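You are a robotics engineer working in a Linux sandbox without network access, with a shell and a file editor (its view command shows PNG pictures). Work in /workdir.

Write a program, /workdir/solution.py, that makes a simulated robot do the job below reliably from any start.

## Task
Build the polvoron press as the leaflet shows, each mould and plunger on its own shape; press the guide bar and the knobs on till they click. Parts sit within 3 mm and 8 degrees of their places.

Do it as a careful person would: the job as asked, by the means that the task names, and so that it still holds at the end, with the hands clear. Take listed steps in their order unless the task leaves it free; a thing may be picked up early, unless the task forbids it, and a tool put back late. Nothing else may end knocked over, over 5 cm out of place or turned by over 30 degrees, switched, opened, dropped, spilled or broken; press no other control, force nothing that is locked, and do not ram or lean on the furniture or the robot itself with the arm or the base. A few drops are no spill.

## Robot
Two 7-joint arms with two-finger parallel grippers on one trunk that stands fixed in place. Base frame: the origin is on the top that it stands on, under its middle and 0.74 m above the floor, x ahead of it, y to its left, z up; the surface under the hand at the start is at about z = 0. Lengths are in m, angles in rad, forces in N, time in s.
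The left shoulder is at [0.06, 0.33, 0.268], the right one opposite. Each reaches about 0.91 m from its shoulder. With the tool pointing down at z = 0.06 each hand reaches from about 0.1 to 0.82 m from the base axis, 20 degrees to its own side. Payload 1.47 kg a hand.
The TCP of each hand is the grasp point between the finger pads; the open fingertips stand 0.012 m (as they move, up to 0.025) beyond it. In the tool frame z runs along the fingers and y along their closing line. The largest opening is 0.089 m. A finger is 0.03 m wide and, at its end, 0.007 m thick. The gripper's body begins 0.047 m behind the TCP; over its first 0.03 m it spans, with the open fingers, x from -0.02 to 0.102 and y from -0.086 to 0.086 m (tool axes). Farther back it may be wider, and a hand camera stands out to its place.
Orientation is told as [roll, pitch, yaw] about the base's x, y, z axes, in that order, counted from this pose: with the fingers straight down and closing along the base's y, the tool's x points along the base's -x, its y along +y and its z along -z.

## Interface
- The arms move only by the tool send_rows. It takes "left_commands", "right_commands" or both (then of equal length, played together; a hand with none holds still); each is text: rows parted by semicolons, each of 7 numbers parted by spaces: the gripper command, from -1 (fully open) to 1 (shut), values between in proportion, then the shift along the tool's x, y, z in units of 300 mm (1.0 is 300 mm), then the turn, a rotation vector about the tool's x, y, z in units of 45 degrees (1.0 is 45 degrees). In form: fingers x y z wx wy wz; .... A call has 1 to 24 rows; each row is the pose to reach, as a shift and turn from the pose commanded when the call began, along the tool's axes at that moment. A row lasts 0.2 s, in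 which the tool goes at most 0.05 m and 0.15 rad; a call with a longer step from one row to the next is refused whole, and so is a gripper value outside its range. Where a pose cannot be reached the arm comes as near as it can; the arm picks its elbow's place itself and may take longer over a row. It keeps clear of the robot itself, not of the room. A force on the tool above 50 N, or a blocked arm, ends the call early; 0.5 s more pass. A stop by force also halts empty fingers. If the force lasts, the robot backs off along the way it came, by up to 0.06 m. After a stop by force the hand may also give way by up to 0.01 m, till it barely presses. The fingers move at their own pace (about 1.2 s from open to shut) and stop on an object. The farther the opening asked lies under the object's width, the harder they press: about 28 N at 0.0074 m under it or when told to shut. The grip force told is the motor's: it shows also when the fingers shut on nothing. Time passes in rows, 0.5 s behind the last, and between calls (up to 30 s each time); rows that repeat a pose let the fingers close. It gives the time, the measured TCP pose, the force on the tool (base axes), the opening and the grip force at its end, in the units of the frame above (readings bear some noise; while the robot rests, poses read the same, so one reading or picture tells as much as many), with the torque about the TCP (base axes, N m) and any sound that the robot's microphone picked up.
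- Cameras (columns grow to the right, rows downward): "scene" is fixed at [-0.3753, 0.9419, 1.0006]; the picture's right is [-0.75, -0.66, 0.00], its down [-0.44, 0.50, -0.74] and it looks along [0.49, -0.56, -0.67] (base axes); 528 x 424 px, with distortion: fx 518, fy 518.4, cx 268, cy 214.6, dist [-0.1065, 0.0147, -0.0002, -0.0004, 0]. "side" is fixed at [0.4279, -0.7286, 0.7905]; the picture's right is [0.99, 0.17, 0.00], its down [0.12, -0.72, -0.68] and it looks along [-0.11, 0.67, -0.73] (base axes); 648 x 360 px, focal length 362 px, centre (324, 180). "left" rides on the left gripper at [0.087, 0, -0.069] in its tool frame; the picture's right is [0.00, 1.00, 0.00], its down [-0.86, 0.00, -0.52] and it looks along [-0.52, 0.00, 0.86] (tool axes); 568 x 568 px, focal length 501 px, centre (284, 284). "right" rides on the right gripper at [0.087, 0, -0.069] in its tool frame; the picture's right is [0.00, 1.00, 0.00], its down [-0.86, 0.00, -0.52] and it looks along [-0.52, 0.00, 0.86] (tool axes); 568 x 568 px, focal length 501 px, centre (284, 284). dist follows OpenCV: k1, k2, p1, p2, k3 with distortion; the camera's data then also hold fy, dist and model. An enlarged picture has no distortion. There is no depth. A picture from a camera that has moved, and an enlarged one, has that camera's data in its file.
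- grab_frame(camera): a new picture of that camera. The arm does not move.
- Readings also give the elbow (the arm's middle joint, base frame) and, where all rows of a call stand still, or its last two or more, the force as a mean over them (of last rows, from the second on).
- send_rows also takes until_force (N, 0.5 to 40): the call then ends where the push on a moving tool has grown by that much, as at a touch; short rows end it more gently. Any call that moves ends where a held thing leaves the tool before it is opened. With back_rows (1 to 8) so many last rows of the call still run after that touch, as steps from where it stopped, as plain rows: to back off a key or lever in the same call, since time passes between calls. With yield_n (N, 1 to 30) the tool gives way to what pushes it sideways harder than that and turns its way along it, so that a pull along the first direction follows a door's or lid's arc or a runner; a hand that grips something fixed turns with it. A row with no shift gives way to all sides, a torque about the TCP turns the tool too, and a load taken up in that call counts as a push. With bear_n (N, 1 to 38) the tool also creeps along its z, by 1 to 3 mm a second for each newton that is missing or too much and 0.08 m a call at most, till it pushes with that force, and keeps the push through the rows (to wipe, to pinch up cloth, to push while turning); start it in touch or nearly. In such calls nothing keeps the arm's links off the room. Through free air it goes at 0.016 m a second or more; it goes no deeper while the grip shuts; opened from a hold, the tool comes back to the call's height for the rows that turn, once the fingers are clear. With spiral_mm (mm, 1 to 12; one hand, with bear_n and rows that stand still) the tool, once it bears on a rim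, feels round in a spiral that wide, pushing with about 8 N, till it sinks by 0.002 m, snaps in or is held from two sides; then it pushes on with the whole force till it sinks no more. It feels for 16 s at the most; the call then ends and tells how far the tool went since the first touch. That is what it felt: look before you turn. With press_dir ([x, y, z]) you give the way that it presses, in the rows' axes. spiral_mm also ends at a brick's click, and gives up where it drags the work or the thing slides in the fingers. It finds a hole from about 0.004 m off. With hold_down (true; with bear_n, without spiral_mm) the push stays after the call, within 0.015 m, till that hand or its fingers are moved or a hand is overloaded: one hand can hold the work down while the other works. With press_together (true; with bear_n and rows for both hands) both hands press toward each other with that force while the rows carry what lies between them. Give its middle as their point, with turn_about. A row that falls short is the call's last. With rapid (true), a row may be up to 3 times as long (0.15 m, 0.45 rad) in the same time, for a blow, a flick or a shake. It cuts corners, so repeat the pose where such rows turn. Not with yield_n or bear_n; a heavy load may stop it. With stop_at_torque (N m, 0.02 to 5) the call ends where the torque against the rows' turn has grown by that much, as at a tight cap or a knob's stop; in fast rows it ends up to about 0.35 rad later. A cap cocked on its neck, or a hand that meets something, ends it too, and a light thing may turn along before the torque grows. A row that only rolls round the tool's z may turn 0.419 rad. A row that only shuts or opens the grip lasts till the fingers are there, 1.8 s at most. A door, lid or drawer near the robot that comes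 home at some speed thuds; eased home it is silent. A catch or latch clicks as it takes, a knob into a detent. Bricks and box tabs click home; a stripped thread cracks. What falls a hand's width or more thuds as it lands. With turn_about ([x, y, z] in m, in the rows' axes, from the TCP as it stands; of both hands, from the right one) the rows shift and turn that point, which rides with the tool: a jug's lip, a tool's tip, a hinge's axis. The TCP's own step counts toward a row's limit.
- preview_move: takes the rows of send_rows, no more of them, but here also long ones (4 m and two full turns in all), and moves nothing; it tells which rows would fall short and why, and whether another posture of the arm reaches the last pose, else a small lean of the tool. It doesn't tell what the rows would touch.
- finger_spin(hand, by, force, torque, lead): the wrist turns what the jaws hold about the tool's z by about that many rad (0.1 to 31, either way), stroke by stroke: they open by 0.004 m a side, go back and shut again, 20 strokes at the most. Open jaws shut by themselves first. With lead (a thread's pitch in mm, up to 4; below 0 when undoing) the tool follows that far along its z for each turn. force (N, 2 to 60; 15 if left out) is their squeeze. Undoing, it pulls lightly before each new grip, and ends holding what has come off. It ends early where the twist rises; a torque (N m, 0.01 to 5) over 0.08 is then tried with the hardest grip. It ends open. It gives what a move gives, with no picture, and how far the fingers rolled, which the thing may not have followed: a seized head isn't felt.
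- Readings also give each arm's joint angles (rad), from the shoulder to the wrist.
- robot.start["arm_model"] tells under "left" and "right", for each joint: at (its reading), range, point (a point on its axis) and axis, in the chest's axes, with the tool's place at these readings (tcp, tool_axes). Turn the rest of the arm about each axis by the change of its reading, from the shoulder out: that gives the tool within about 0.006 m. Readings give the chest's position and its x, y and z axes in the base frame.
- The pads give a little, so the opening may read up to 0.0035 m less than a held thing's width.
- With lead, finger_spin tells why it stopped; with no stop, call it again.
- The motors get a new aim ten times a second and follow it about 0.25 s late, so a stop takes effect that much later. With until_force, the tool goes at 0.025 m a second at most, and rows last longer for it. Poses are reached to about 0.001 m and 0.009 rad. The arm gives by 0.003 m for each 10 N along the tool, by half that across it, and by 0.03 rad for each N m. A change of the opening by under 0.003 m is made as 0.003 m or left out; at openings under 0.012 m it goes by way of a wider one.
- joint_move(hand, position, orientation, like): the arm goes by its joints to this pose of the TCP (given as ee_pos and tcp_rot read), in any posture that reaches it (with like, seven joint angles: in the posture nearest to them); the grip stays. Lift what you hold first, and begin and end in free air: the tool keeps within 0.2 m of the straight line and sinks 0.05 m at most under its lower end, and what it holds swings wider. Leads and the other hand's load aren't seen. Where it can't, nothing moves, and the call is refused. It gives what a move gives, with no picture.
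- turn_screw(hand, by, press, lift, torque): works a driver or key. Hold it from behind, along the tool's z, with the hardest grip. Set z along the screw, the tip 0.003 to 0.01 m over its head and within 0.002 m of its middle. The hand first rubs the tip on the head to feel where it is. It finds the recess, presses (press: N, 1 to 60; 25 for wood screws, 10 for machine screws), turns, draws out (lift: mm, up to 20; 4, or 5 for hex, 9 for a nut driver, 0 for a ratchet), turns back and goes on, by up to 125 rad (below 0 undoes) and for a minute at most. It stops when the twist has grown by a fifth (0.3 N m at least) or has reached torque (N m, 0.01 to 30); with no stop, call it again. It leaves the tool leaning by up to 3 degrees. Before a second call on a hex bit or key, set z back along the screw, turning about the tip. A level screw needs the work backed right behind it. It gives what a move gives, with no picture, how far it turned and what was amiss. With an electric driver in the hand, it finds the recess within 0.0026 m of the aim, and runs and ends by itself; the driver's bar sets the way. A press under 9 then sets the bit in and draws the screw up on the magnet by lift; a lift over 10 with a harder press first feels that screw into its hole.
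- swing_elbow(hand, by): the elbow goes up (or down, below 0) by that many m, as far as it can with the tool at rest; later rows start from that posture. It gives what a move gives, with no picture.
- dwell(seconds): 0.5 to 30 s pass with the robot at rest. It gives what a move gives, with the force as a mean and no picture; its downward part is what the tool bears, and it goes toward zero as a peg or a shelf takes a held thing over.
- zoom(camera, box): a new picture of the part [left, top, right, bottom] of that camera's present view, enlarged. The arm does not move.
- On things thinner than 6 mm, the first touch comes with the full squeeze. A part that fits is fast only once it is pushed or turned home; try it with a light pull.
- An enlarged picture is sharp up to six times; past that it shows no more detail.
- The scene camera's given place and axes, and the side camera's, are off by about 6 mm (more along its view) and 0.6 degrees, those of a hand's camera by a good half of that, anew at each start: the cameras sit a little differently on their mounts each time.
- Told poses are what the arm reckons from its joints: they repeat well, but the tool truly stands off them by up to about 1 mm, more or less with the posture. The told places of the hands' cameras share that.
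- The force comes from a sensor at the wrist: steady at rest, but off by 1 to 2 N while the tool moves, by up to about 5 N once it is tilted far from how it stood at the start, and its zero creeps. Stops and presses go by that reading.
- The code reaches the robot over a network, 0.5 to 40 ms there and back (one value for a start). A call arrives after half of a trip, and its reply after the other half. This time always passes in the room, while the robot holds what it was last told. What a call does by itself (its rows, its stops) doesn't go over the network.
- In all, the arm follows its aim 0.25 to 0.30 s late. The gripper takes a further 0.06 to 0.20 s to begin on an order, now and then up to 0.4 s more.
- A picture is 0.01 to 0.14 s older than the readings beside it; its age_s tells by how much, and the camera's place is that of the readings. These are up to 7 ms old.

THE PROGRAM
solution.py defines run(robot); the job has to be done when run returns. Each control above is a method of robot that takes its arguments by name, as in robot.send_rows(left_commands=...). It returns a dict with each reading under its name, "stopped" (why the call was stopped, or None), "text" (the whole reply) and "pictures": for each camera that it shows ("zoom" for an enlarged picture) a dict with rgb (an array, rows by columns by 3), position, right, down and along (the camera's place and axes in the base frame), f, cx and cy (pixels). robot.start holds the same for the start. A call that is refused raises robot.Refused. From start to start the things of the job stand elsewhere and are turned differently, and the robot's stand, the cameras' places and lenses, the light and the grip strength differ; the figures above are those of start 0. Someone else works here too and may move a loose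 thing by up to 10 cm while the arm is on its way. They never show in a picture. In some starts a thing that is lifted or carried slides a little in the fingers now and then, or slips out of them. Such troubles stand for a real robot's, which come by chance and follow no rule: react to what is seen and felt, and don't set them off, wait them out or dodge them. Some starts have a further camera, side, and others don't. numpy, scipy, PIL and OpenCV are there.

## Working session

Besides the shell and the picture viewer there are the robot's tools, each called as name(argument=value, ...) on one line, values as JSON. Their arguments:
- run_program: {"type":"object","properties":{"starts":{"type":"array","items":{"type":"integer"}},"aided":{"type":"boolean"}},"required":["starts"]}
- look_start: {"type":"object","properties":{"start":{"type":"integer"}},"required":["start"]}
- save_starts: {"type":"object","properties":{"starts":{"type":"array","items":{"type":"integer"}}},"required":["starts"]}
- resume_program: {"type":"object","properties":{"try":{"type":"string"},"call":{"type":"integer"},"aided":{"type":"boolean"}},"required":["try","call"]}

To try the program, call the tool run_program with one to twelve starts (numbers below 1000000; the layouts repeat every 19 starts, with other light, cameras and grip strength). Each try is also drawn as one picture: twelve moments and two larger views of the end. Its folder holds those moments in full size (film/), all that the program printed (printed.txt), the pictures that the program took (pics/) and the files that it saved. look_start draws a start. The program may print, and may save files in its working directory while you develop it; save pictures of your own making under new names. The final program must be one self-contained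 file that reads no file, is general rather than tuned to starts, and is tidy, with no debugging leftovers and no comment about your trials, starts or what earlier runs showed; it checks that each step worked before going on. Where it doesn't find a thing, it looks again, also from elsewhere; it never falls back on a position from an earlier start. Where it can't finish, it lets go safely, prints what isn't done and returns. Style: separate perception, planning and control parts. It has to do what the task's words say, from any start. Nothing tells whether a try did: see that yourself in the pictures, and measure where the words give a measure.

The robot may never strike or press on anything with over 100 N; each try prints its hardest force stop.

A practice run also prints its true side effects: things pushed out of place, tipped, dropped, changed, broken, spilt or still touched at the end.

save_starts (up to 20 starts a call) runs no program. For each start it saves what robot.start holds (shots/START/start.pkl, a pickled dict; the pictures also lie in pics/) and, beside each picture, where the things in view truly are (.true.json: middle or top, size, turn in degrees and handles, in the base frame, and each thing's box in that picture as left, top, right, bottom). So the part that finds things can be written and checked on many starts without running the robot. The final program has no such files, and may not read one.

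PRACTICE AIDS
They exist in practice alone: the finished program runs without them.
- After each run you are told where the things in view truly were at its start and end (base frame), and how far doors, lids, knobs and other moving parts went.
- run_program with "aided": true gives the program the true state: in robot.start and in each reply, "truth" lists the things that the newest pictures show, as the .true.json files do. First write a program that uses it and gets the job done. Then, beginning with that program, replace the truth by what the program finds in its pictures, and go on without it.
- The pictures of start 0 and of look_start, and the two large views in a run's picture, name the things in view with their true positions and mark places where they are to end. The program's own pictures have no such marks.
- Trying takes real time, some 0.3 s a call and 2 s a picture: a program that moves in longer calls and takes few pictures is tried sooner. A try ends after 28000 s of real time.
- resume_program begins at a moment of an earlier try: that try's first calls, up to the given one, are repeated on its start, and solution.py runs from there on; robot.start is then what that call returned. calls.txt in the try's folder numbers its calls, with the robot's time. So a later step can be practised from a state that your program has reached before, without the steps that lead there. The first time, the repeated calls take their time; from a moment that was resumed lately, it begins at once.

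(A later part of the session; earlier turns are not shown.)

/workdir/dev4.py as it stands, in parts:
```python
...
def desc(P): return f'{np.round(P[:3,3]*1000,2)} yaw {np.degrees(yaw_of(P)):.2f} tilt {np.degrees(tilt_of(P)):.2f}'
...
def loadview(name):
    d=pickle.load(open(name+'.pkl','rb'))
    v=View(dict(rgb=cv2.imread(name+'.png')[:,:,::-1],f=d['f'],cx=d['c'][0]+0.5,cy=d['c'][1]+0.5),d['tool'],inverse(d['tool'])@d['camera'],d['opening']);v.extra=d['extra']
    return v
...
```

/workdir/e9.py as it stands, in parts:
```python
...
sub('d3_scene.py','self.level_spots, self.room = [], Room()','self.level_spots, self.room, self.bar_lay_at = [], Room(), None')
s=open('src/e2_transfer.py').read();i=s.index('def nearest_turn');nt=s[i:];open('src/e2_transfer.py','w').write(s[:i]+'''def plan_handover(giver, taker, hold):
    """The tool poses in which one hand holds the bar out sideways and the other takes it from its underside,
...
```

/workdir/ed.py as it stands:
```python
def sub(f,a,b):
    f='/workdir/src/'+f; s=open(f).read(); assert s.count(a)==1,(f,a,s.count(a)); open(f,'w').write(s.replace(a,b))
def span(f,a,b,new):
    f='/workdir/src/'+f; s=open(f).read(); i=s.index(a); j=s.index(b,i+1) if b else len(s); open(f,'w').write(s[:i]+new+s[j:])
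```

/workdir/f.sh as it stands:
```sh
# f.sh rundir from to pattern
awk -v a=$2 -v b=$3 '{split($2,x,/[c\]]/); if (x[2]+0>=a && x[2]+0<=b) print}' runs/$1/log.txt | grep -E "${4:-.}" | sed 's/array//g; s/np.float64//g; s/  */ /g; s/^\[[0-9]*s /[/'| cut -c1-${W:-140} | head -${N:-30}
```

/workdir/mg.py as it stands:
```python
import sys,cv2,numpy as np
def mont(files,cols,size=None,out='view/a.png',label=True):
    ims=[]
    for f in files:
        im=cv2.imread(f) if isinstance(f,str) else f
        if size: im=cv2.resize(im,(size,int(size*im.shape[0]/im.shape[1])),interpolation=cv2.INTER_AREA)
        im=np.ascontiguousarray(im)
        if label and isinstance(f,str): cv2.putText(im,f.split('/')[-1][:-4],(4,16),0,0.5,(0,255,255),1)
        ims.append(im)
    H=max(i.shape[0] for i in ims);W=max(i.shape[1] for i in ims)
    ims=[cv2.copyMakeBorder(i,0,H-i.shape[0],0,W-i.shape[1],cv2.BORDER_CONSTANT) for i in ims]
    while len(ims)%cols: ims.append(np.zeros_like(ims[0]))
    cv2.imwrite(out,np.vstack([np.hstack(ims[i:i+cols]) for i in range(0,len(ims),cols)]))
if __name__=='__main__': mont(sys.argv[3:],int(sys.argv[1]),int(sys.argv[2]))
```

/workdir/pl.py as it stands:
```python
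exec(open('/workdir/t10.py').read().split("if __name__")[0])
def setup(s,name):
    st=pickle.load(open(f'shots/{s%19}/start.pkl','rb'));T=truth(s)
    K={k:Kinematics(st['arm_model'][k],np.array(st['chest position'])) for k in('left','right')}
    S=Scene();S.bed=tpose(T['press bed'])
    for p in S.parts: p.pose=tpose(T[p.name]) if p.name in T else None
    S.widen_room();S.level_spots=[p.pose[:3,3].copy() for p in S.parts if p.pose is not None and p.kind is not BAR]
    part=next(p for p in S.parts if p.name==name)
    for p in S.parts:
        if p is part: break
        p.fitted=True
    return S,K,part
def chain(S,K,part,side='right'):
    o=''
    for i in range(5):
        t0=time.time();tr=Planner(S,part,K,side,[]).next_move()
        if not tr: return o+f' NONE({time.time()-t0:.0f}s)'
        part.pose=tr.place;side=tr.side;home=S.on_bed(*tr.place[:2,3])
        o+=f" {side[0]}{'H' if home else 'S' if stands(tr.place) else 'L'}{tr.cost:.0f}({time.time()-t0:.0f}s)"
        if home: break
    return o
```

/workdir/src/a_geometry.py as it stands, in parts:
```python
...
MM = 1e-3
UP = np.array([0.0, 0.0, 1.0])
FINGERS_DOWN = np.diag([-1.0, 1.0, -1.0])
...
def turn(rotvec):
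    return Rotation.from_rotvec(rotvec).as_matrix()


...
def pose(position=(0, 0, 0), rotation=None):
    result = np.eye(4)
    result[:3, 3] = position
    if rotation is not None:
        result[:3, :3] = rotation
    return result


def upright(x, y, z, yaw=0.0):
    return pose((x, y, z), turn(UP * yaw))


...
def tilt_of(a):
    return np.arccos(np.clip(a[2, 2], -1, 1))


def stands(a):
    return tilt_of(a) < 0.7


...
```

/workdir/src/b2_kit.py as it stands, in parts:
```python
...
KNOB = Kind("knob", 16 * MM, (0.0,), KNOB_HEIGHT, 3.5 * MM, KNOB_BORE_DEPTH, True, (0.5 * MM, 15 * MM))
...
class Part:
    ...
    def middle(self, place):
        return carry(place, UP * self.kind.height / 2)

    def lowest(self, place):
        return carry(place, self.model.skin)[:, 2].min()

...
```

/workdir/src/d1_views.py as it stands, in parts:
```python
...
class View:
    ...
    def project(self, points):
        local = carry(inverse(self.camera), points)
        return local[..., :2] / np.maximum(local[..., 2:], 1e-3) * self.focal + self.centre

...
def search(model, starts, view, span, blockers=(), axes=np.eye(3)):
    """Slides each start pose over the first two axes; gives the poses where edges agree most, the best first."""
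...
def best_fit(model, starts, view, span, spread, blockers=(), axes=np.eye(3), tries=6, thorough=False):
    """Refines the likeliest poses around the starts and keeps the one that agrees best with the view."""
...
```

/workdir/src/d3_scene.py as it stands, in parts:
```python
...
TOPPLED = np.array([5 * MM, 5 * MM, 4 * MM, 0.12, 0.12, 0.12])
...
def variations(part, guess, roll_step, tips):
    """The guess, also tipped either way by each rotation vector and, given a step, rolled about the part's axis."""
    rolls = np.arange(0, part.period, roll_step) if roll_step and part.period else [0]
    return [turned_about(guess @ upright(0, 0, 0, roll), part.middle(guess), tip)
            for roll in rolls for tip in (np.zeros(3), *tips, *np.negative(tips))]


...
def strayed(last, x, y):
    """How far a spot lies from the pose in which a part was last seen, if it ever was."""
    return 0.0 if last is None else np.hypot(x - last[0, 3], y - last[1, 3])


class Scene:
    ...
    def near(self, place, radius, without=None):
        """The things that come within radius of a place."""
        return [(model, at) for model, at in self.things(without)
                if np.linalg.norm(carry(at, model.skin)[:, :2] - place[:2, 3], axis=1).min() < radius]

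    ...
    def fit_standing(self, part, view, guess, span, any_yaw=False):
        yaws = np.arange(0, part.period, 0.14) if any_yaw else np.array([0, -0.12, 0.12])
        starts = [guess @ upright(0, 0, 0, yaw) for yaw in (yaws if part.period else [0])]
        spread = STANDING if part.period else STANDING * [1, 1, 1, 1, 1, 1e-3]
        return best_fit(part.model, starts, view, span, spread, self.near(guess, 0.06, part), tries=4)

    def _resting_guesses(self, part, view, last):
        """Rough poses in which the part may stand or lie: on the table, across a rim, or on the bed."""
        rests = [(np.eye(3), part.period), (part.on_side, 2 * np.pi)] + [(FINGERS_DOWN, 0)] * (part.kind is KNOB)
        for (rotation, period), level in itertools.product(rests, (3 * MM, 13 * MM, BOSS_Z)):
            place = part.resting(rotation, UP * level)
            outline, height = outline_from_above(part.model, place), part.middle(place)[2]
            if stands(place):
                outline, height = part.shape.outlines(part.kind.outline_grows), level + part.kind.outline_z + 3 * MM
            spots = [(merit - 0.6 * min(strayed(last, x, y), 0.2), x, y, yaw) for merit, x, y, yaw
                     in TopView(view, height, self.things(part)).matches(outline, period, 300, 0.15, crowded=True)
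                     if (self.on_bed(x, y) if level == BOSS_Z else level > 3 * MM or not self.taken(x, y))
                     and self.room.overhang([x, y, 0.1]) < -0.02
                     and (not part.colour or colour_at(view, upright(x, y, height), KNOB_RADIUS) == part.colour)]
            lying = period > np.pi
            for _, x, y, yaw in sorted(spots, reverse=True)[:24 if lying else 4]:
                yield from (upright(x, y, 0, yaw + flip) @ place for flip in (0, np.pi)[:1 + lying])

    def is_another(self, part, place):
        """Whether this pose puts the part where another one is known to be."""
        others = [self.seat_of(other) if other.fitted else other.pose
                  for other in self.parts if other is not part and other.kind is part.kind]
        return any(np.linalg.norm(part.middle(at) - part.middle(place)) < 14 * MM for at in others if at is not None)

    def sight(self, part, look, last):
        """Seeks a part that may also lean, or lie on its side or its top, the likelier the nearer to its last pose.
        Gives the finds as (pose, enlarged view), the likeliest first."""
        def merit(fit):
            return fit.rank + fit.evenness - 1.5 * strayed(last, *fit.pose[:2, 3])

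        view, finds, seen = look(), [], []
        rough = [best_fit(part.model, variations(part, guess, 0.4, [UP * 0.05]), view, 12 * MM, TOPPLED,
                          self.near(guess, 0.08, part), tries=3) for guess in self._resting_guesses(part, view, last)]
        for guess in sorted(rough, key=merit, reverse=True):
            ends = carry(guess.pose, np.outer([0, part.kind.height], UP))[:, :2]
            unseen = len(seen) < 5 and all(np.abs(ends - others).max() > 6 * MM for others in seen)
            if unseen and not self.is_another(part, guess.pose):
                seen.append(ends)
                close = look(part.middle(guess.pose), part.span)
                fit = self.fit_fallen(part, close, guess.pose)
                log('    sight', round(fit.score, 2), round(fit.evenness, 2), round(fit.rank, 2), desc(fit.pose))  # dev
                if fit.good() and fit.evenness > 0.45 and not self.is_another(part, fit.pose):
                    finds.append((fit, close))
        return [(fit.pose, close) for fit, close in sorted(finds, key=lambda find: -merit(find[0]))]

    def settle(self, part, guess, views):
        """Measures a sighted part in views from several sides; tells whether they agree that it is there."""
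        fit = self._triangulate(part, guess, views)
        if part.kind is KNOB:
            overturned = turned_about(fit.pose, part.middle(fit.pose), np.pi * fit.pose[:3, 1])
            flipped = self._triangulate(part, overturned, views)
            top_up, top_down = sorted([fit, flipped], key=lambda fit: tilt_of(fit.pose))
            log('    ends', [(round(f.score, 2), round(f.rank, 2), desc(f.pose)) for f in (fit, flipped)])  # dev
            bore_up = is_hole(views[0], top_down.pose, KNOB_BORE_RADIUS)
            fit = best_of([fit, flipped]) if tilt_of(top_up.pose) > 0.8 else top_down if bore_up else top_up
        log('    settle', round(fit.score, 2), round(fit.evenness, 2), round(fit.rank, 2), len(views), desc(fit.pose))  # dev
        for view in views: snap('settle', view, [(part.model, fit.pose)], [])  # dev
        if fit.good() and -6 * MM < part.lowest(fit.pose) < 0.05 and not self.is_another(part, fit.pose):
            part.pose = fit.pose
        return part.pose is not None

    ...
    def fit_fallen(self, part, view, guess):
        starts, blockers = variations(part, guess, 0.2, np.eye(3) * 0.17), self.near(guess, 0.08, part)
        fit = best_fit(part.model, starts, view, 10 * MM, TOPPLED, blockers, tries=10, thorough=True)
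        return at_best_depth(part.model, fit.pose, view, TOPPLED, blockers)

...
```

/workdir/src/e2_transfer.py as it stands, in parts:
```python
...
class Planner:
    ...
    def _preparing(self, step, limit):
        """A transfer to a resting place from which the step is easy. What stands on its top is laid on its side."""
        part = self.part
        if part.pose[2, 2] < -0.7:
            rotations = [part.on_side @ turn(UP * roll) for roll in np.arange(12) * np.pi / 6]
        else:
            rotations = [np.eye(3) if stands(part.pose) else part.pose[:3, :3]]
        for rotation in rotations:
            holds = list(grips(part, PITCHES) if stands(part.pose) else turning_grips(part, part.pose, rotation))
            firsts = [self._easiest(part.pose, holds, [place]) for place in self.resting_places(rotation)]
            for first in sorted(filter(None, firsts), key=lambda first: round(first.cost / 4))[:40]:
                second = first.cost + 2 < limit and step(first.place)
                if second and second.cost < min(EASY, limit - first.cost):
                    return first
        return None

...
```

View /workdir/view/a.png

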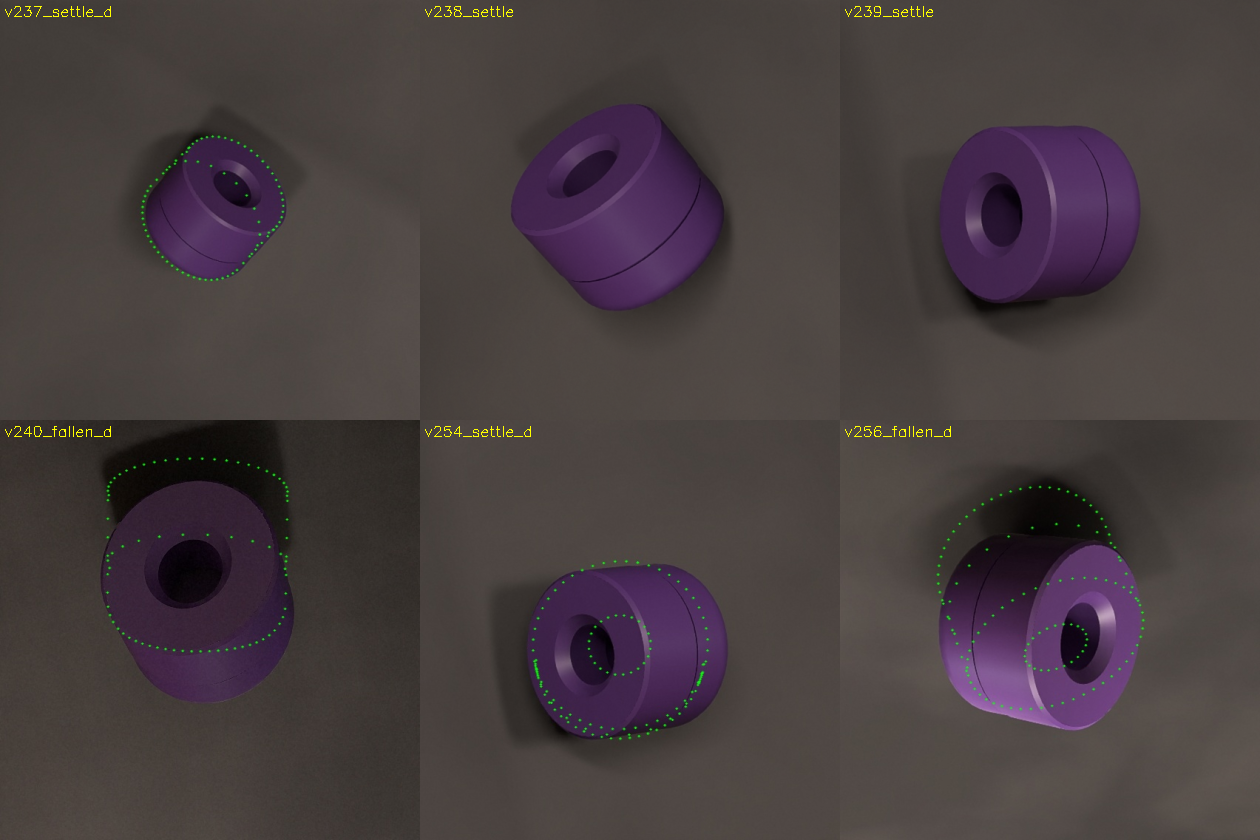

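```bash
cd /workdir; python3 mg.py 2 568 runs/025_start122/v041_find.png runs/025_start122/v048_find.png; sed -n 1,200p src/b2_kit.py | grep -v '^$' | sed -n 1,175p
```

```text
# ---- The kit -------------------------------------------------------------------------------------------------
PLATE_Z, BOSS_Z, SHOULDER_Z, POST_Z, POST_X = 20 * MM, 24.8 * MM, 68.6 * MM, 109 * MM, 140 * MM
MOULD_HEIGHT, MOULD_WALL = 24 * MM, 3.5 * MM
HEAD_HEIGHT, PLUNGER_HEIGHT, STEM_RADIUS = 9.4 * MM, 78.1 * MM, 4 * MM
COLLAR_Z, COLLAR_RADIUS = 38.8 * MM, 6.48 * MM
BAR_HALF_LENGTH, BAR_HALF_WIDTH, BAR_HEIGHT = 151 * MM, 13 * MM, 12 * MM
BAR_OVERTURNED = pose(UP * BAR_HEIGHT, turn([np.pi, 0, 0]))
KNOB_RADIUS, KNOB_HEIGHT, KNOB_BORE_RADIUS, KNOB_BORE_DEPTH = 11.85 * MM, 18 * MM, 4.2 * MM, 9.5 * MM
DOT_Y, DOT_RADIUS = -36 * MM, 5.92 * MM
@dataclass(frozen=True)
class Station:
    """One of the five places along the bed: its raised shape and the colour of its dot and knob."""
    x: float
    shape: Shape
    colour: str
STATIONS = (
    Station(-104 * MM, Shape("round", 0, 15.6 * MM), "red"),
    Station(-52 * MM, Shape("square", 4, 14.06 * MM, 3.65 * MM), "blue"),
    Station(0.0, Shape("oval", 0, 12.6 * MM, long_radius=20.6 * MM), "yellow"),
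    Station(52 * MM, Shape("triangular", 3, 11.6 * MM, 3.64 * MM, -np.pi / 2), "green"),
    Station(104 * MM, Shape("six-sided", 6, 15.07 * MM, 2.9 * MM), "purple"),
)
def bed_model():
    model = Model().rectangle(152 * MM, 45.7 * MM, PLATE_Z, 8 * MM, 0.2)
    model.box((-157 * MM, -50 * MM, 0), (157 * MM, 50 * MM, PLATE_Z - 0.5 * MM), 20 * MM)
    for station in STATIONS:
        at, shape = (station.x, 0), station.shape
        model.loop(circle(DOT_RADIUS), PLATE_Z, at=(station.x, DOT_Y), count=20)
        model.loop(shape, BOSS_Z, -1.36 * MM, at, 36).loop(shape, PLATE_Z, 0, at, 36, 0.5)
        model.prism(shape, PLATE_Z, BOSS_Z - 1.4 * MM, 0, at)
    for at in ((-POST_X, 0), (POST_X, 0)):
        model.column(circle(8 * MM), PLATE_Z, SHOULDER_Z, at=at, weight=0.5)
        model.column(circle(4 * MM), SHOULDER_Z, POST_Z - 3.3 * MM, at=at, weight=0.5)
        model.loop(circle(8 * MM), SHOULDER_Z, at=at, count=16, weight=0.5)
    return model
def mould_model(shape):
    model = Model().loop(shape, MOULD_HEIGHT, MOULD_WALL).loop(shape, MOULD_HEIGHT, 1.3 * MM)
    return model.loop(shape, 0, MOULD_WALL, count=32, weight=0.4).column(shape, 0, MOULD_HEIGHT, MOULD_WALL, weight=0.7)
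def plunger_model(shape):
    model = Model().loop(shape, HEAD_HEIGHT, -0.18 * MM, count=64).loop(shape, 1.3 * MM, -0.18 * MM, weight=0.3)
    model.loop(shape, 0, -1.5 * MM, weight=0.3).prism(shape, 0, HEAD_HEIGHT, -0.18 * MM)
    collar, stem = circle(COLLAR_RADIUS), circle(STEM_RADIUS)
    model.column(collar, HEAD_HEIGHT, COLLAR_Z, weight=0.7).column(stem, 41 * MM, 75.8 * MM, weight=0.7)
    model.loop(collar, HEAD_HEIGHT, count=16, weight=0.3).loop(collar, COLLAR_Z, count=16, weight=0.3)
    model.loop(stem, 75.8 * MM, count=12, weight=0.5)
    return model.loop(circle(2.53 * MM), PLUNGER_HEIGHT, count=12, weight=0.7)
def stem_top_model():
    stem = circle(STEM_RADIUS)
    model = Model().column(stem, 60 * MM, 75.8 * MM).loop(stem, 75.8 * MM, count=16, weight=0.5)
    return model.loop(circle(2.53 * MM), PLUNGER_HEIGHT, count=20)
@functools.cache
def bar_model(underside=0.1):
    """The guide bar; the edges of its underside count for so much."""
    model = Model()
    for z, weight in ((BAR_HEIGHT, 1.0), (0, underside)):
        model.rectangle(BAR_HALF_LENGTH, BAR_HALF_WIDTH, z, 5 * MM, weight)
        for x, radius in [(s.x, 5.05 * MM) for s in STATIONS] + [(-POST_X, 4.55 * MM), (POST_X, 4.55 * MM)]:
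            model.loop(circle(radius), z, at=(x, 0), count=20, weight=weight)
    for x, y in itertools.product((-BAR_HALF_LENGTH, BAR_HALF_LENGTH), (-BAR_HALF_WIDTH, BAR_HALF_WIDTH)):
        model.line((x, y, 0), (x, y, BAR_HEIGHT), 5, 8 * underside ** 2)
    return model.box((-BAR_HALF_LENGTH, -BAR_HALF_WIDTH, 0), (BAR_HALF_LENGTH, BAR_HALF_WIDTH, BAR_HEIGHT))
def knob_model():
    side = circle(KNOB_RADIUS)
    model = Model().column(side, 0, KNOB_HEIGHT - 4 * MM, fillet=4 * MM).loop(side, 0)
    return model.loop(side, 9.0 * MM, count=24, weight=0.3).loop(circle(KNOB_BORE_RADIUS), 0, count=24)
@dataclass(frozen=True)
class Kind:
    """What the parts of one kind share. Heights count from a part's underside."""
    name: str
    outline_z: float        # where the outline that shows best from above lies
    outline_grows: tuple    # how far that outline stands out from the part's shape
    height: float
    fingertip_z: float      # how far down the fingertips reach when they grip it
    entry: float            # how far above its seat it first meets what takes it
    clicks: bool = False
    waist: tuple = ()       # from where to where it is gripped once it has toppled
    droop: float = 0.0      # how far its top points down when it lies on its side
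MOULD = Kind("mould", MOULD_HEIGHT, (MOULD_WALL, 1.0 * MM), MOULD_HEIGHT, 8 * MM, BOSS_Z - PLATE_Z,
             waist=(1 * MM, 23 * MM))
PLUNGER = Kind("plunger", HEAD_HEIGHT, (-0.18 * MM,), PLUNGER_HEIGHT, 24 * MM, PLATE_Z + MOULD_HEIGHT - BOSS_Z,
               waist=(HEAD_HEIGHT, COLLAR_Z), droop=0.12)
BAR = Kind("bar", BAR_HEIGHT, (0.0,), BAR_HEIGHT, -4 * MM, POST_Z - SHOULDER_Z, True)
KNOB = Kind("knob", 16 * MM, (0.0,), KNOB_HEIGHT, 3.5 * MM, KNOB_BORE_DEPTH, True, (0.5 * MM, 15 * MM))
@dataclass(eq=False)
class Part:
    """A part, its seat in the bed's frame, and where it was last seen (None while it is missing)."""
    name: str
    kind: Kind
    model: Model
    shape: Shape
    seat: np.ndarray
    colour: str = ""
    pose: np.ndarray = None
    fitted: bool = False
    @property
    def period(self):
        return np.pi if self.kind is BAR else self.shape.period
    @property
    def span(self):
        """The radius of a picture that shows it whole, however it lies."""
        return 0.02 + self.kind.height / 2
    @property
    def on_side(self):
        """Its rotation when it lies on its side with its top toward x."""
        return turn([0, np.pi / 2 + self.kind.droop, 0]) @ turn(-UP * self.shape.first_side)
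    def middle(self, place):
        return carry(place, UP * self.kind.height / 2)
    def lowest(self, place):
        return carry(place, self.model.skin)[:, 2].min()
    def resting(self, rotation, spot):
        """The pose in which it rests on a level spot with this rotation."""
        place = pose(rotation=rotation)
        return shifted(place, np.subtract(spot, [*self.middle(place)[:2], self.lowest(place)]))
def kit():
    """All parts, step by step. Within a step, those lead that need the most room for the fingers beside them."""
    stations = [STATIONS[i] for i in (2, 4, 0, 3, 1)]
    moulds = [Part(f"{s.shape.name} mould", MOULD, mould_model(s.shape), s.shape, upright(s.x, 0, PLATE_Z))
              for s in stations]
    plungers = [Part(f"{s.shape.name} plunger", PLUNGER, plunger_model(s.shape), s.shape, upright(s.x, 0, BOSS_Z))
                for s in stations]
    bar = Part("guide bar", BAR, bar_model(), circle(5.05 * MM), upright(0, 0, SHOULDER_Z))
    knobs = [Part(f"{s.colour} knob", KNOB, knob_model(), circle(KNOB_RADIUS),
                  upright(s.x, 0, BOSS_Z + PLUNGER_HEIGHT - KNOB_BORE_DEPTH), s.colour) for s in stations]
    return [*moulds, *plungers, bar, *knobs]
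```

View /workdir/view/a.png

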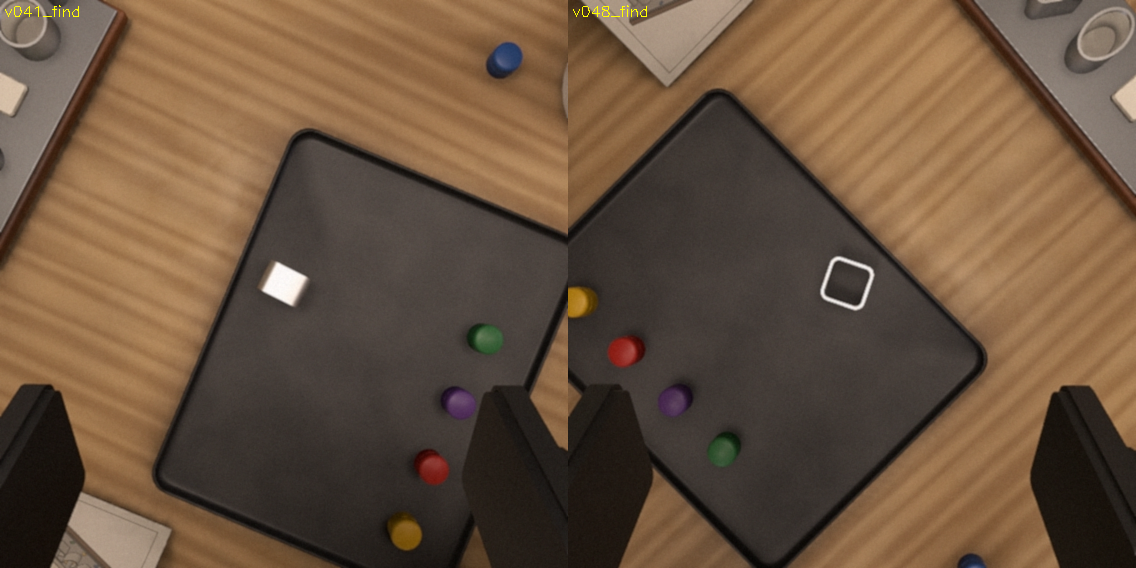

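```bash
cd /workdir; cat > t40.py <<'P'
exec(open('/workdir/dev4.py').read())
def log(*a): pass
def snap(*a): pass
exec(open('/workdir/pl.py').read())
S,K,part=setup(122,'square mould')
v=loadview('runs/025_start122/v048_find'); last=upright(0.3224,0.1215,0.0077,np.radians(-65.4)); part.pose=None
gs=list(S._resting_guesses(part,v,last))
for g in gs:
    if strayed(last,*g[:2,3])<0.03 and stands(g):
        f=best_fit(part.model, variations(part, g, 0.4, [UP * 0.05]), v, 12 * MM, TOPPLED, S.near(g, 0.08, part), tries=3)
        print(desc(g),'->',desc(f.pose),round(f.score,2),round(f.rank,2),round(f.evenness,2))
f=S.fit_standing(part,v,upright(0.3224,0.1215,0.002,np.radians(-65.4)),0.01); print(desc(f.pose),f.score,f.rank,f.evenness)
P
python3 t40.py; grep -n "def matches" -A42 src/d2_finding.py; grep -n "class Fit" -A22 src/d1_views.py
```

```text
[323.46 121.5    3.  ] yaw 22.50 tilt 0.00 -> [324.31 124.28   6.09] yaw 26.01 tilt 8.91 0.55 0.4 0.5
[323.45 121.47  13.  ] yaw 22.50 tilt 0.00 -> [322.89 120.41  16.37] yaw 25.74 tilt 3.28 0.53 0.46 0.52
[324.25 121.49   1.86] yaw -64.29 tilt 0.00 0.4895833333333333 0.4024637786738961 0.45981269813748943
31:    def matches(self, outline, period, count, least, crowded=False):
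32-        """The places (merit, x, y, yaw) where an outline, given by its points and normals, stands out most."""
33-        points, normals = outline
34-        half = int(np.linalg.norm(points, axis=1).max() / self.size) + 2
35-        yaws = np.arange(0, period - 0.01, np.radians(7.5)) if period else [0.0]
36-        merits = []
37-        for yaw in yaws:
38-            rotation = turn(UP * yaw)[:2, :2]
39-            columns, rows = np.round(points @ rotation.T / self.size).astype(int).T + half
40-            kernel = np.zeros((2 * half + 1, 2 * half + 1, 2), np.float32)
41-            np.add.at(kernel, (rows, columns), doubled(normals @ rotation.T) / len(points))
42-            merits.append(sum(cv2.filter2D(self.field[..., c], -1, kernel[..., c], borderType=cv2.BORDER_CONSTANT)
43-                              for c in (0, 1)))
44-        merit, best = np.max(merits, 0), np.argmax(merits, 0)
45-        apart = min(half, 17) if crowded else half
46-        rows, columns = np.nonzero((merit >= cv2.dilate(merit, np.ones((apart, apart)))) & (merit > least))
47-        found = [(merit[r, c], *(self.origin + np.array([c, r]) * self.size), yaws[best[r, c]])
48-                 for r, c in zip(rows, columns)]
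49-        return sorted(found, reverse=True)[:count]
50-
51-
52-def outline_from_above(model, place):
53-    """The points and normals of the model's edges as they show from straight above, as many across as along x."""
54-    eye = carry(inverse(place), UP * 10)
55-    points, tangents, _ = model.edges(eye)
56-    keep = ~model.hides(points, eye)
57-    points, normals = carry(place, points[keep])[:, :2], unit(np.cross(tangents[keep] @ place[:3, :3].T, UP))[:, :2]
58-    across = np.abs(normals[:, 0]) > 0.7
59-    chosen = np.r_[np.resize(np.flatnonzero(across), 100), np.resize(np.flatnonzero(~across), 100)]
60-    return points[chosen], normals[chosen]
61-
62-
63-def edge_merit(view, model, place):
64-    """A quick measure of how well the picture's edges run along the model's."""
65-    points, normals, weights = visible_edges(view, model, place, ())
66-    if len(points) < 6:
67-        return 0.0
68-    size = float(np.median(view.pixel_size(points)))
69-    field = view.direction_field(int(np.clip(np.round(np.log2(0.5 * MM / size)), 0, 3)), max(0.7, 0.8 * MM / size))
70-    found = cv2.remap(field, view.project(points)[None].astype(np.float32), None, cv2.INTER_LINEAR)[0]
71-    return float((found * doubled(normals)).sum(1) @ weights / (weights.sum() + 0.25 * model.weights.sum()))
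72-
73-
173:class Fit:
174-    """A pose, the share of the visible edges that agree with it, how many were visible, and finer measures."""
175-    pose: np.ndarray
176-    score: float = 0.0
177-    support: float = 0.0
178-    rank: float = 0.0
179-    evenness: float = 0.0
180-
181-    def good(self, least=0.55):
182-        return self.score >= least and self.support >= 15
183-
184-
185-def refine(model, start, views, spread, blockers=(), reach=2 * MM, axes=None, expected=None):
186-    """Fits the model to the views' edges; spread tells how far it may shift along and turn about the axes."""
187-    expected = start if expected is None else expected
188-    pivot = pose(carry(expected, model.skin.mean(0)), axes)
189-    offset = inverse(pivot) @ start @ inverse(expected) @ pivot
190-    values, place = np.r_[offset[:3, 3], turn_vector(offset[:3, :3])], start
191-    for share in (1.0, 0.7, 0.45, 0.3, 0.2, None):
192-        now = max(reach * share, 0.5 * MM) if share else 0.5 * MM
193-        matches = [m for m in (EdgeMatch.make(view, model, place, blockers, now) for view in views) if m]
194-        if not matches:
195-            return Fit(place)
```

```bash
cd /workdir; for s in 123 124 128 125; do echo == $s; grep -E "room" runs/025_start$s/log.txt | head -1 | cut -c1-140; done
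W=120 N=5 ./f.sh 025_start123 369 420 "settle|MOVED|SETB"; W=120 N=5 ./f.sh 025_start124 778 830 "settle|MOVED|SETB"; W=120 N=12 ./f.sh 025_start128 470 640 "settle|MOVED|SETB|plan t|confirm"; W=150 N=14 ./f.sh 025_start125 356 460 "settle|MOVED|SETB|plan |down|grip"
python3 - <<'P'
import glob,re
good=[];bad=[]
for f in glob.glob('/workdir/runs/02[0-5]_*/log.txt'):
    L=open(f).read().splitlines()
    for i,l in enumerate(L):
        m=re.search(r'settle ([\d.]+) ([\d.]+) ([\d.]+) (\d)',l)
        if m and float(m[1])>=0.55:
            for k in L[i+1:i+14]:
                if '  grip' in k or ' down [' in k: good.append((float(m[2]),float(m[1]),f[14:26]));break
                if 'not where' in k or 'settle' in k: bad.append(float(m[2]));break
print(len(good),sorted(good)[:8]);import numpy as np;print(len(bad),np.histogram(bad,np.arange(0,1.01,0.1))[0])
P
```

```text
== 123
[79s c73] room Room(right=np.float64(-0.6755915900911627), left=np.float64(0.4395372877269098), far=np.float64(0.5273694907720283))
== 124
[92s c79] room Room(right=np.float64(-0.7960438127044864), left=0.38, far=np.float64(0.5272969152582243))
== 128
[79s c74] room Room(right=np.float64(-0.5428841785614933), left=np.float64(0.5742631336505128), far=np.float64(0.5247176951053467))
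== 125
[85s c78] room Room(right=np.float64(-0.7560096553958007), left=0.38, far=np.float64(0.524159403894249))
[c369] SETBACK round plunger it slipped out of the fingers
[c388] settle 0.89 0.85 0.68 3 (472.1 -220.8 16.4 y26.9 t99.6)
[c388] SETBACK round plunger there is no way to take it
[c406] settle 0.89 0.81 0.67 3 (472.1 -220.7 16.2 y14.7 t99.6)
[c406] SETBACK round plunger there is no way to take it
[c778] SETBACK blue knob it slipped out of the fingers
[c798] settle 0.87 0.79 0.63 3 (123.2 271.1 13.8 y-158.4 t91.1)
[c798] SETBACK blue knob there is no way to take it
[c817] settle 0.81 0.74 0.55 3 (122.9 271.6 13.4 y-163.5 t89.4)
[c817] SETBACK blue knob there is no way to take it
[c473] MOVED triangular plunger [ 470. -306. 117.] [ 533. -297. 21.] tilt 79
[c475] SETBACK triangular plunger it slipped out of the fingers
[c495] settle 0.5 0.37 0.34 3 (513.1 -307.4 -1.3 y26.6 t98.3)
[c503] settle 0.57 0.42 0.4 3 (522.2 -294.9 22.6 y96.9 t100.8)
[c503] plan triangular plunger right 9.11 (522.2 -294.9 22.6 y96.9 t100.8) 91.0 112.0 pitch [-0.6 1.16] (336.8 -324.1 4.
[c508] confirm 0.46 (528.5 -305.3 23.0 y92.1 t101.6)
[c509] SETBACK triangular plunger it is not where it was
[c528] settle 0.56 0.43 0.38 3 (522.3 -307.6 30.9 y56.5 t8.8)
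[c528] plan triangular plunger right 1.69 (522.3 -307.6 30.9 y56.5 t8.8) 42.0 133.0 pitch [-0.1 0. ] (359.1 -59.6 25.1 y
[c532] confirm 0.45 (517.3 -317.0 30.8 y57.8 t8.5)
[c533] SETBACK triangular plunger it is not where it was
[c551] settle 0.54 0.48 0.38 3 (513.0 -304.1 1.3 y56.3 t6.7)
[c356] SETBACK six-sided plunger it slipped out of the fingers
[c375] settle 0.87 0.72 0.65 3 (289.5 -466.4 20.1 y-125.6 t98.5)
[c375] plan six-sided plunger right 5.68 (289.5 -466.4 20.1 y-125.6 t98.5) 175.0 -161.0 pitch [-0.55 -0.55] (205.4 -464.1 18.0 y-101.6 t98.5)
[c386] down [0. 0. 0.] [ 0. 0. -2.51] [-0.4 -0.1 0. ]
[c388] grip 0.0128 0.013 28.5 [-0.3 0.1 0. ]
[c395] set down (205.8 -464.2 22.2 y-101.1 t98.2) [-0.2 0.2 0.1]
[c416] settle 0.87 0.83 0.65 3 (204.9 -464.9 24.5 y-41.9 t105.0)
[c416] plan six-sided plunger right 14.52 (204.9 -464.9 24.5 y-41.9 t105.0) 18.0 -126.0 pitch [-0.65 1.18] (168.8 -476.5 1.8 y174.0 t0.0)
[c426] down [ 0. 0. 34.62] [-0.28 0.46 -1.01] [-0.4 -0.1 0. ]
[c427] SETBACK six-sided plunger the fingers did not get it squarely
[c446] settle 0.85 0.78 0.64 3 (204.8 -465.1 24.8 y-162.1 t105.0)
[c446] plan six-sided plunger right 20.05 (204.8 -465.1 24.8 y-162.1 t105.0) 18.0 -126.0 pitch [-0.65 1.18] (168.8 -476.5 1.8 y54.0 t0.0)
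[c456] down [ 0. 0. 34.55] [-0.24 0.42 -1.01] [-0.2 0. -0.2]
[c457] SETBACK six-sided plunger the fingers did not get it squarely
109 [(0.12, 0.67, '025_start129'), (0.35, 0.84, '025_start131'), (0.49, 0.8, '025_start127'), (0.52, 0.57, '025_start129'), (0.53, 0.74, '025_start120'), (0.6, 0.91, '025_start122'), (0.6, 0.91, '025_start131'), (0.61, 0.83, '025_start129')]
67 [13  3  3  3 10  3  3 11 18  0]
```

```bash
cd /workdir; cat > t41.py <<'P'
exec(open('/workdir/dev4.py').read())
s,x,y=sys.argv[1],float(sys.argv[2])/1000,float(sys.argv[3])/1000
out=[]
for f in sorted(glob.glob(f'runs/{s}/v*_find.pkl')+glob.glob(f'runs/{s}/v*_settle.pkl')+glob.glob(f'runs/{s}/v*_fallen.pkl')):
    v=loadview(f[:-4]); u=v.project(np.array([[x,y,0.02]]))[0]
    if np.abs(u-np.array(v.rgb.shape[1::-1])/2).max()<120: out.append(f.split('/')[-1][:-4])
print(s,out[:14])
P
python3 t41.py 025_start128 533 -297; python3 t41.py 025_start125 180 -470; python3 t41.py 025_start123 503 -198; python3 t41.py 025_start124 113 269; python3 t41.py 025_start120 408 -477
```

```text
025_start128 ['v045_find', 'v046_settle', 'v052_fallen', 'v054_find', 'v055_settle', 'v056_settle', 'v057_settle', 'v058_fallen', 'v060_find', 'v061_settle', 'v062_settle', 'v063_settle', 'v113_find']
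025_start125 ['v034_fallen', 'v037_find', 'v038_settle', 'v039_settle', 'v040_settle', 'v041_fallen', 'v042_fallen', 'v043_find', 'v044_settle', 'v045_settle', 'v046_settle', 'v047_fallen', 'v048_fallen', 'v049_find']
025_start123 ['v015_find', 'v034_find', 'v035_settle', 'v036_settle', 'v037_settle', 'v038_find', 'v039_settle', 'v040_settle', 'v041_settle', 'v042_find', 'v043_settle', 'v044_settle', 'v045_settle', 'v046_find']
025_start124 ['v060_find', 'v061_settle', 'v062_settle', 'v063_settle', 'v064_find', 'v065_settle', 'v066_settle', 'v067_settle', 'v068_find', 'v069_settle', 'v070_settle', 'v071_settle', 'v072_find', 'v073_settle']
025_start120 ['v060_find', 'v061_find', 'v062_find', 'v063_find', 'v064_find', 'v065_find', 'v066_find', 'v067_find', 'v068_find', 'v069_find', 'v070_find', 'v071_find']
```

```bash
cd /workdir; python3 mg.py 3 430 runs/025_start128/v045_find.png runs/025_start128/v056_settle_d.jpg runs/025_start125/v043_find.png runs/025_start123/v034_find.png runs/025_start124/v060_find.png runs/025_start120/v061_find.png
```

```text
(no output)
```

View /workdir/view/a.png

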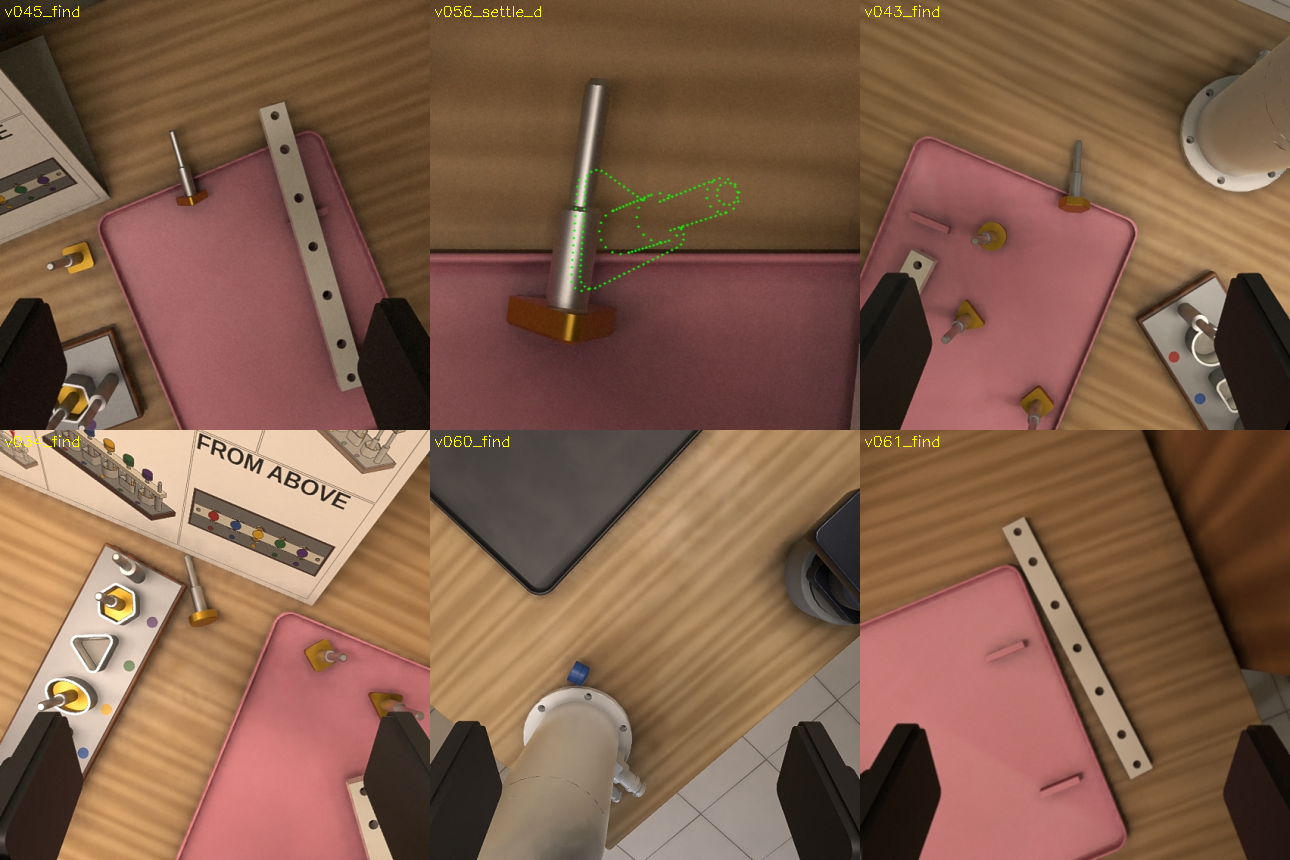

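```bash
cd /workdir; cp -r src src_bak7; cat > t42.py <<'P'
exec(open('/workdir/dev4.py').read())
def log(*a): pass
def snap(*a): pass
exec(open('/workdir/pl.py').read())
def trial(s,name,find,settles,true,last):
    S,K,part=setup(s,name); part.pose=None; t0=time.time()
    v=loadview(f'runs/025_start{s}/{find}'); last=upright(*last)
    def merit(fit): return fit.rank + fit.evenness - 1.5 * strayed(last, *fit.pose[:2, 3])
    rough = [best_fit(part.model, variations(part, guess, 0.4, [UP * 0.05]), v, 12 * MM, TOPPLED, S.near(guess, 0.08, part), tries=3) for guess in S._resting_guesses(part, v, last)]
    rough.sort(key=merit,reverse=True); print(s,name,len(rough),round(time.time()-t0))
    n=0
    for i,f in enumerate(rough):
        d=np.linalg.norm(part.middle(f.pose)[:2]-np.array(true)/1000)
        if d<0.02 and n<4:
            n+=1
            o=[S.fit_fallen(part,loadview(f'runs/025_start{s}/{w}'),f.pose) for w in settles]
            print(' ',i,desc(f.pose),round(f.score,2),round(merit(f),2),'->',[(round(g.score,2),round(g.evenness,2),round(np.degrees(tilt_of(g.pose)))) for g in o])
if __name__=='__main__':
    trial(128,'triangular plunger','v045_find',['v055_settle','v056_settle'],(540,-297),(.47,-.306,0))
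    trial(126,'purple knob','v252_find',['v253_settle','v254_settle','v255_settle'],(379,243),(.354,.287,0))
P
python3 t42.py; grep -n "def best_fit" -A32 src/d2_finding.py; grep -n "def column" -A22 src/b1_shapes.py
```

```text
128 triangular plunger 124 32
  15 [ 523.26 -306.49   -0.62] yaw 57.57 tilt 0.88 0.67 0.82 -> [(np.float64(0.66), np.float64(0.47), 1), (np.float64(0.46), np.float64(0.35), 11)]
  20 [ 494.91 -305.65   26.79] yaw -178.30 tilt 97.32 0.6 0.77 -> [(np.float64(0.51), np.float64(0.44), 101), (np.float64(0.48), np.float64(0.41), 98)]
  23 [ 577.21 -292.31    9.97] yaw 3.44 tilt 93.07 0.55 0.75 -> [(np.float64(0.39), np.float64(0.28), 84), (np.float64(0.41), np.float64(0.34), 92)]
  26 [ 490.22 -290.81   12.13] yaw -179.75 tilt 95.59 0.5 0.74 -> [(np.float64(0.6), np.float64(0.56), 93), (np.float64(0.58), np.float64(0.39), 86)]
126 purple knob 8 7
  0 [378.97 243.69  13.57] yaw -3.97 tilt 5.80 0.89 1.25 -> [(np.float64(0.9), np.float64(0.77), 23), (np.float64(0.8), np.float64(0.48), 17), (np.float64(0.58), np.float64(0.42), 12)]
  1 [380.14 247.8    6.49] yaw 2.65 tilt 11.15 0.86 1.19 -> [(np.float64(0.9), np.float64(0.77), 23), (np.float64(0.8), np.float64(0.49), 17), (np.float64(0.56), np.float64(0.38), 14)]
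  2 [377.57 237.58  25.91] yaw 136.65 tilt 169.23 0.64 0.88 -> [(np.float64(0.61), np.float64(0.53), 156), (np.float64(0.61), np.float64(0.5), 166), (np.float64(0.48), np.float64(0.3), 165)]
  3 [367.92 236.97  11.24] yaw 16.73 tilt 83.11 0.6 0.86 -> [(np.float64(0.52), np.float64(0.46), 81), (np.float64(0.54), np.float64(0.38), 71), (np.float64(0.54), np.float64(0.41), 78)]
106:    def column(self, shape, low, high, grow=0.0, at=(0, 0), weight=1.0, fillet=0.0):
107-        """A prism whose sides show as edges where the view grazes them; so does a fillet that rounds off its top."""
108-        points, normals = shape.outline(grow, 144)
109-        ring = np.c_[points + at, np.full(144, high)]
110-        self.columns.append((ring, np.c_[normals, np.zeros(144)], high - low, weight, fillet))
111-        return self.prism(shape, low, high, grow, at)
112-
113-    def edges(self, eye):
114-        """Points, tangents and weights of all edges, with the outlines of the columns as seen from eye."""
115-        seen = Model()._add(self.points, self.tangents, self.weights)
116-        for ring, normals, length, weight, fillet in self.columns:
117-            behind = ((eye - ring) * normals).sum(1) < 0
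118-            if fillet:
119-                seen._add(*dome_contour(ring - fillet * normals, fillet, eye), weight)
120-            if np.linalg.norm((eye - ring.mean(0))[:2]) > 1.5 * np.linalg.norm(ring[0] - ring.mean(0)):
121-                for top in ring[behind != np.roll(behind, 1)]:
122-                    seen.line(top - UP * length, top, int(length / (3 * MM)) + 2, weight)
123-        return seen.points, seen.tangents, seen.weights
124-
125-    def hides(self, points, eye, margin=-0.4 * MM):
126-        """Which points lie behind or inside one of the solids, each grown by margin."""
127-        hidden = np.zeros(len(points), bool)
128-        for faces, offsets in self.solids:
```

```bash
cd /workdir; grep -n "droop\|on_side" src/*.py | cut -c1-60; python3 - <<'P'
exec(open('ed.py').read())
sub('src/b2_kit.py',"    droop: float = 0.0      # how far its top points down when it lies on its side\n","    tilts: tuple = ()       # the tilts at which it may lie: on its side, then across a rim, on an edge or on its top\n")
sub('src/b2_kit.py',"waist=(1 * MM, 23 * MM))","waist=(1 * MM, 23 * MM), tilts=(np.pi / 2,))")
sub('src/b2_kit.py',"droop=0.12)","tilts=(1.69, 1.35))")
sub('src/b2_kit.py',"KNOB_BORE_DEPTH, True, (0.5 * MM, 15 * MM))","KNOB_BORE_DEPTH, True,\n            waist=(0.5 * MM, 15 * MM), tilts=(np.pi / 2, 2.16, np.pi))")
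sub('src/b2_kit.py','''    @property
    def on_side(self):
        """Its rotation when it lies on its side with its top toward x."""
        return turn([0, np.pi / 2 + self.kind.droop, 0]) @ turn(-UP * self.shape.first_side)
''','''    def tilted(self, tilt):
        """Its rotation when it has tipped over one of its sides, with its top toward x."""
        return turn([0, tilt, 0]) @ turn(-UP * self.shape.first_side)
''')
sub('src/d3_scene.py',"        rests = [(np.eye(3), part.period), (part.on_side, 2 * np.pi)] + [(FINGERS_DOWN, 0)] * (part.kind is KNOB)\n",
"        rests = [(np.eye(3), part.period), *((part.tilted(tilt), 2 * np.pi * (tilt < 3)) for tilt in part.kind.tilts)]\n")
sub('src/e2_transfer.py',"""        if part.pose[2, 2] < -0.7:
            rotations = [part.on_side @ turn""","""        if part.pose[2, 2] < -0.45:
            rotations = [part.tilted(part.kind.tilts[0]) @ turn""")
sub('src/d3_scene.py',"        for guess in sorted(rough, key=merit, reverse=True):\n","        for guess in rough[:1] + sorted(rough[1:], key=merit, reverse=True):\n")
sub('src/d3_scene.py',"len(seen) < 5 and","len(seen) < 7 and")
sub('src/d3_scene.py','''        """Rough poses in which the part may stand or lie: on the table, across a rim, or on the bed."""''','''        """Rough poses in which the part may stand or lie: on the table, across a rim, or on the bed.
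        The likeliest of those in which it stands on the table comes first."""''')
sub('src/d3_scene.py',"        if fit.good() and -6 * MM < part.lowest(fit.pose) < 0.05 and not self.is_another(part, fit.pose):\n",
"        rests = -6 * MM < part.lowest(fit.pose) < 0.05\n        if fit.good() and fit.evenness > 0.3 and rests and not self.is_another(part, fit.pose):\n")
P
python3 t42.py; grep -n "^def best_fit" -A30 src/d1_views.py
```

```text
src/b2_kit.py:96:    droop: float = 0.0      # how far its t
src/b2_kit.py:102:               waist=(HEAD_HEIGHT, COLLAR_
src/b2_kit.py:129:    def on_side(self):
src/b2_kit.py:131:        return turn([0, np.pi / 2 + self.k
src/d3_scene.py:182:        rests = [(np.eye(3), part.period
src/e2_transfer.py:173:            rotations = [part.on_side
128 triangular plunger 124 27
  15 [ 523.26 -306.49   -0.62] yaw 57.57 tilt 0.88 0.67 0.82 -> [(np.float64(0.66), np.float64(0.47), 1), (np.float64(0.46), np.float64(0.35), 11)]
  20 [ 494.91 -305.65   26.79] yaw -178.30 tilt 97.32 0.6 0.77 -> [(np.float64(0.51), np.float64(0.44), 101), (np.float64(0.48), np.float64(0.41), 98)]
  23 [ 577.21 -292.31    9.97] yaw 3.44 tilt 93.07 0.55 0.75 -> [(np.float64(0.39), np.float64(0.28), 84), (np.float64(0.41), np.float64(0.34), 92)]
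  26 [ 490.22 -290.81   12.13] yaw -179.75 tilt 95.59 0.5 0.74 -> [(np.float64(0.6), np.float64(0.56), 93), (np.float64(0.58), np.float64(0.39), 86)]
126 purple knob 8 5
  0 [378.97 243.69  13.57] yaw -3.97 tilt 5.80 0.89 1.25 -> [(np.float64(0.9), np.float64(0.77), 23), (np.float64(0.8), np.float64(0.48), 17), (np.float64(0.58), np.float64(0.42), 12)]
  1 [380.14 247.8    6.49] yaw 2.65 tilt 11.15 0.86 1.19 -> [(np.float64(0.9), np.float64(0.77), 23), (np.float64(0.8), np.float64(0.49), 17), (np.float64(0.56), np.float64(0.38), 14)]
  2 [377.57 237.58  25.91] yaw 136.65 tilt 169.23 0.64 0.88 -> [(np.float64(0.61), np.float64(0.53), 156), (np.float64(0.61), np.float64(0.5), 166), (np.float64(0.48), np.float64(0.3), 165)]
  3 [367.92 236.97  11.24] yaw 16.73 tilt 83.11 0.6 0.86 -> [(np.float64(0.52), np.float64(0.46), 81), (np.float64(0.54), np.float64(0.38), 71), (np.float64(0.54), np.float64(0.41), 78)]
244:def best_fit(model, starts, view, span, spread, blockers=(), axes=np.eye(3), tries=6, thorough=False):
245-    """Refines the likeliest poses around the starts and keeps the one that agrees best with the view."""
246-    best = Fit(starts[0])
247-    for start in search(model, starts, view, span, blockers, axes)[:tries]:
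248-        best = best_of([best, refine(model, start, [view], spread, blockers, axes=axes)])
249-        if best.score > 0.93 and not thorough:
250-            break
251-    return bestTraceback (most recent call last):
  File "<stdin>", line 2, in <module>
  File "<string>", line 2, in sub
FileNotFoundError: [Errno 2] No such file or directory: '/workdir/src/src/b2_kit.py'
```

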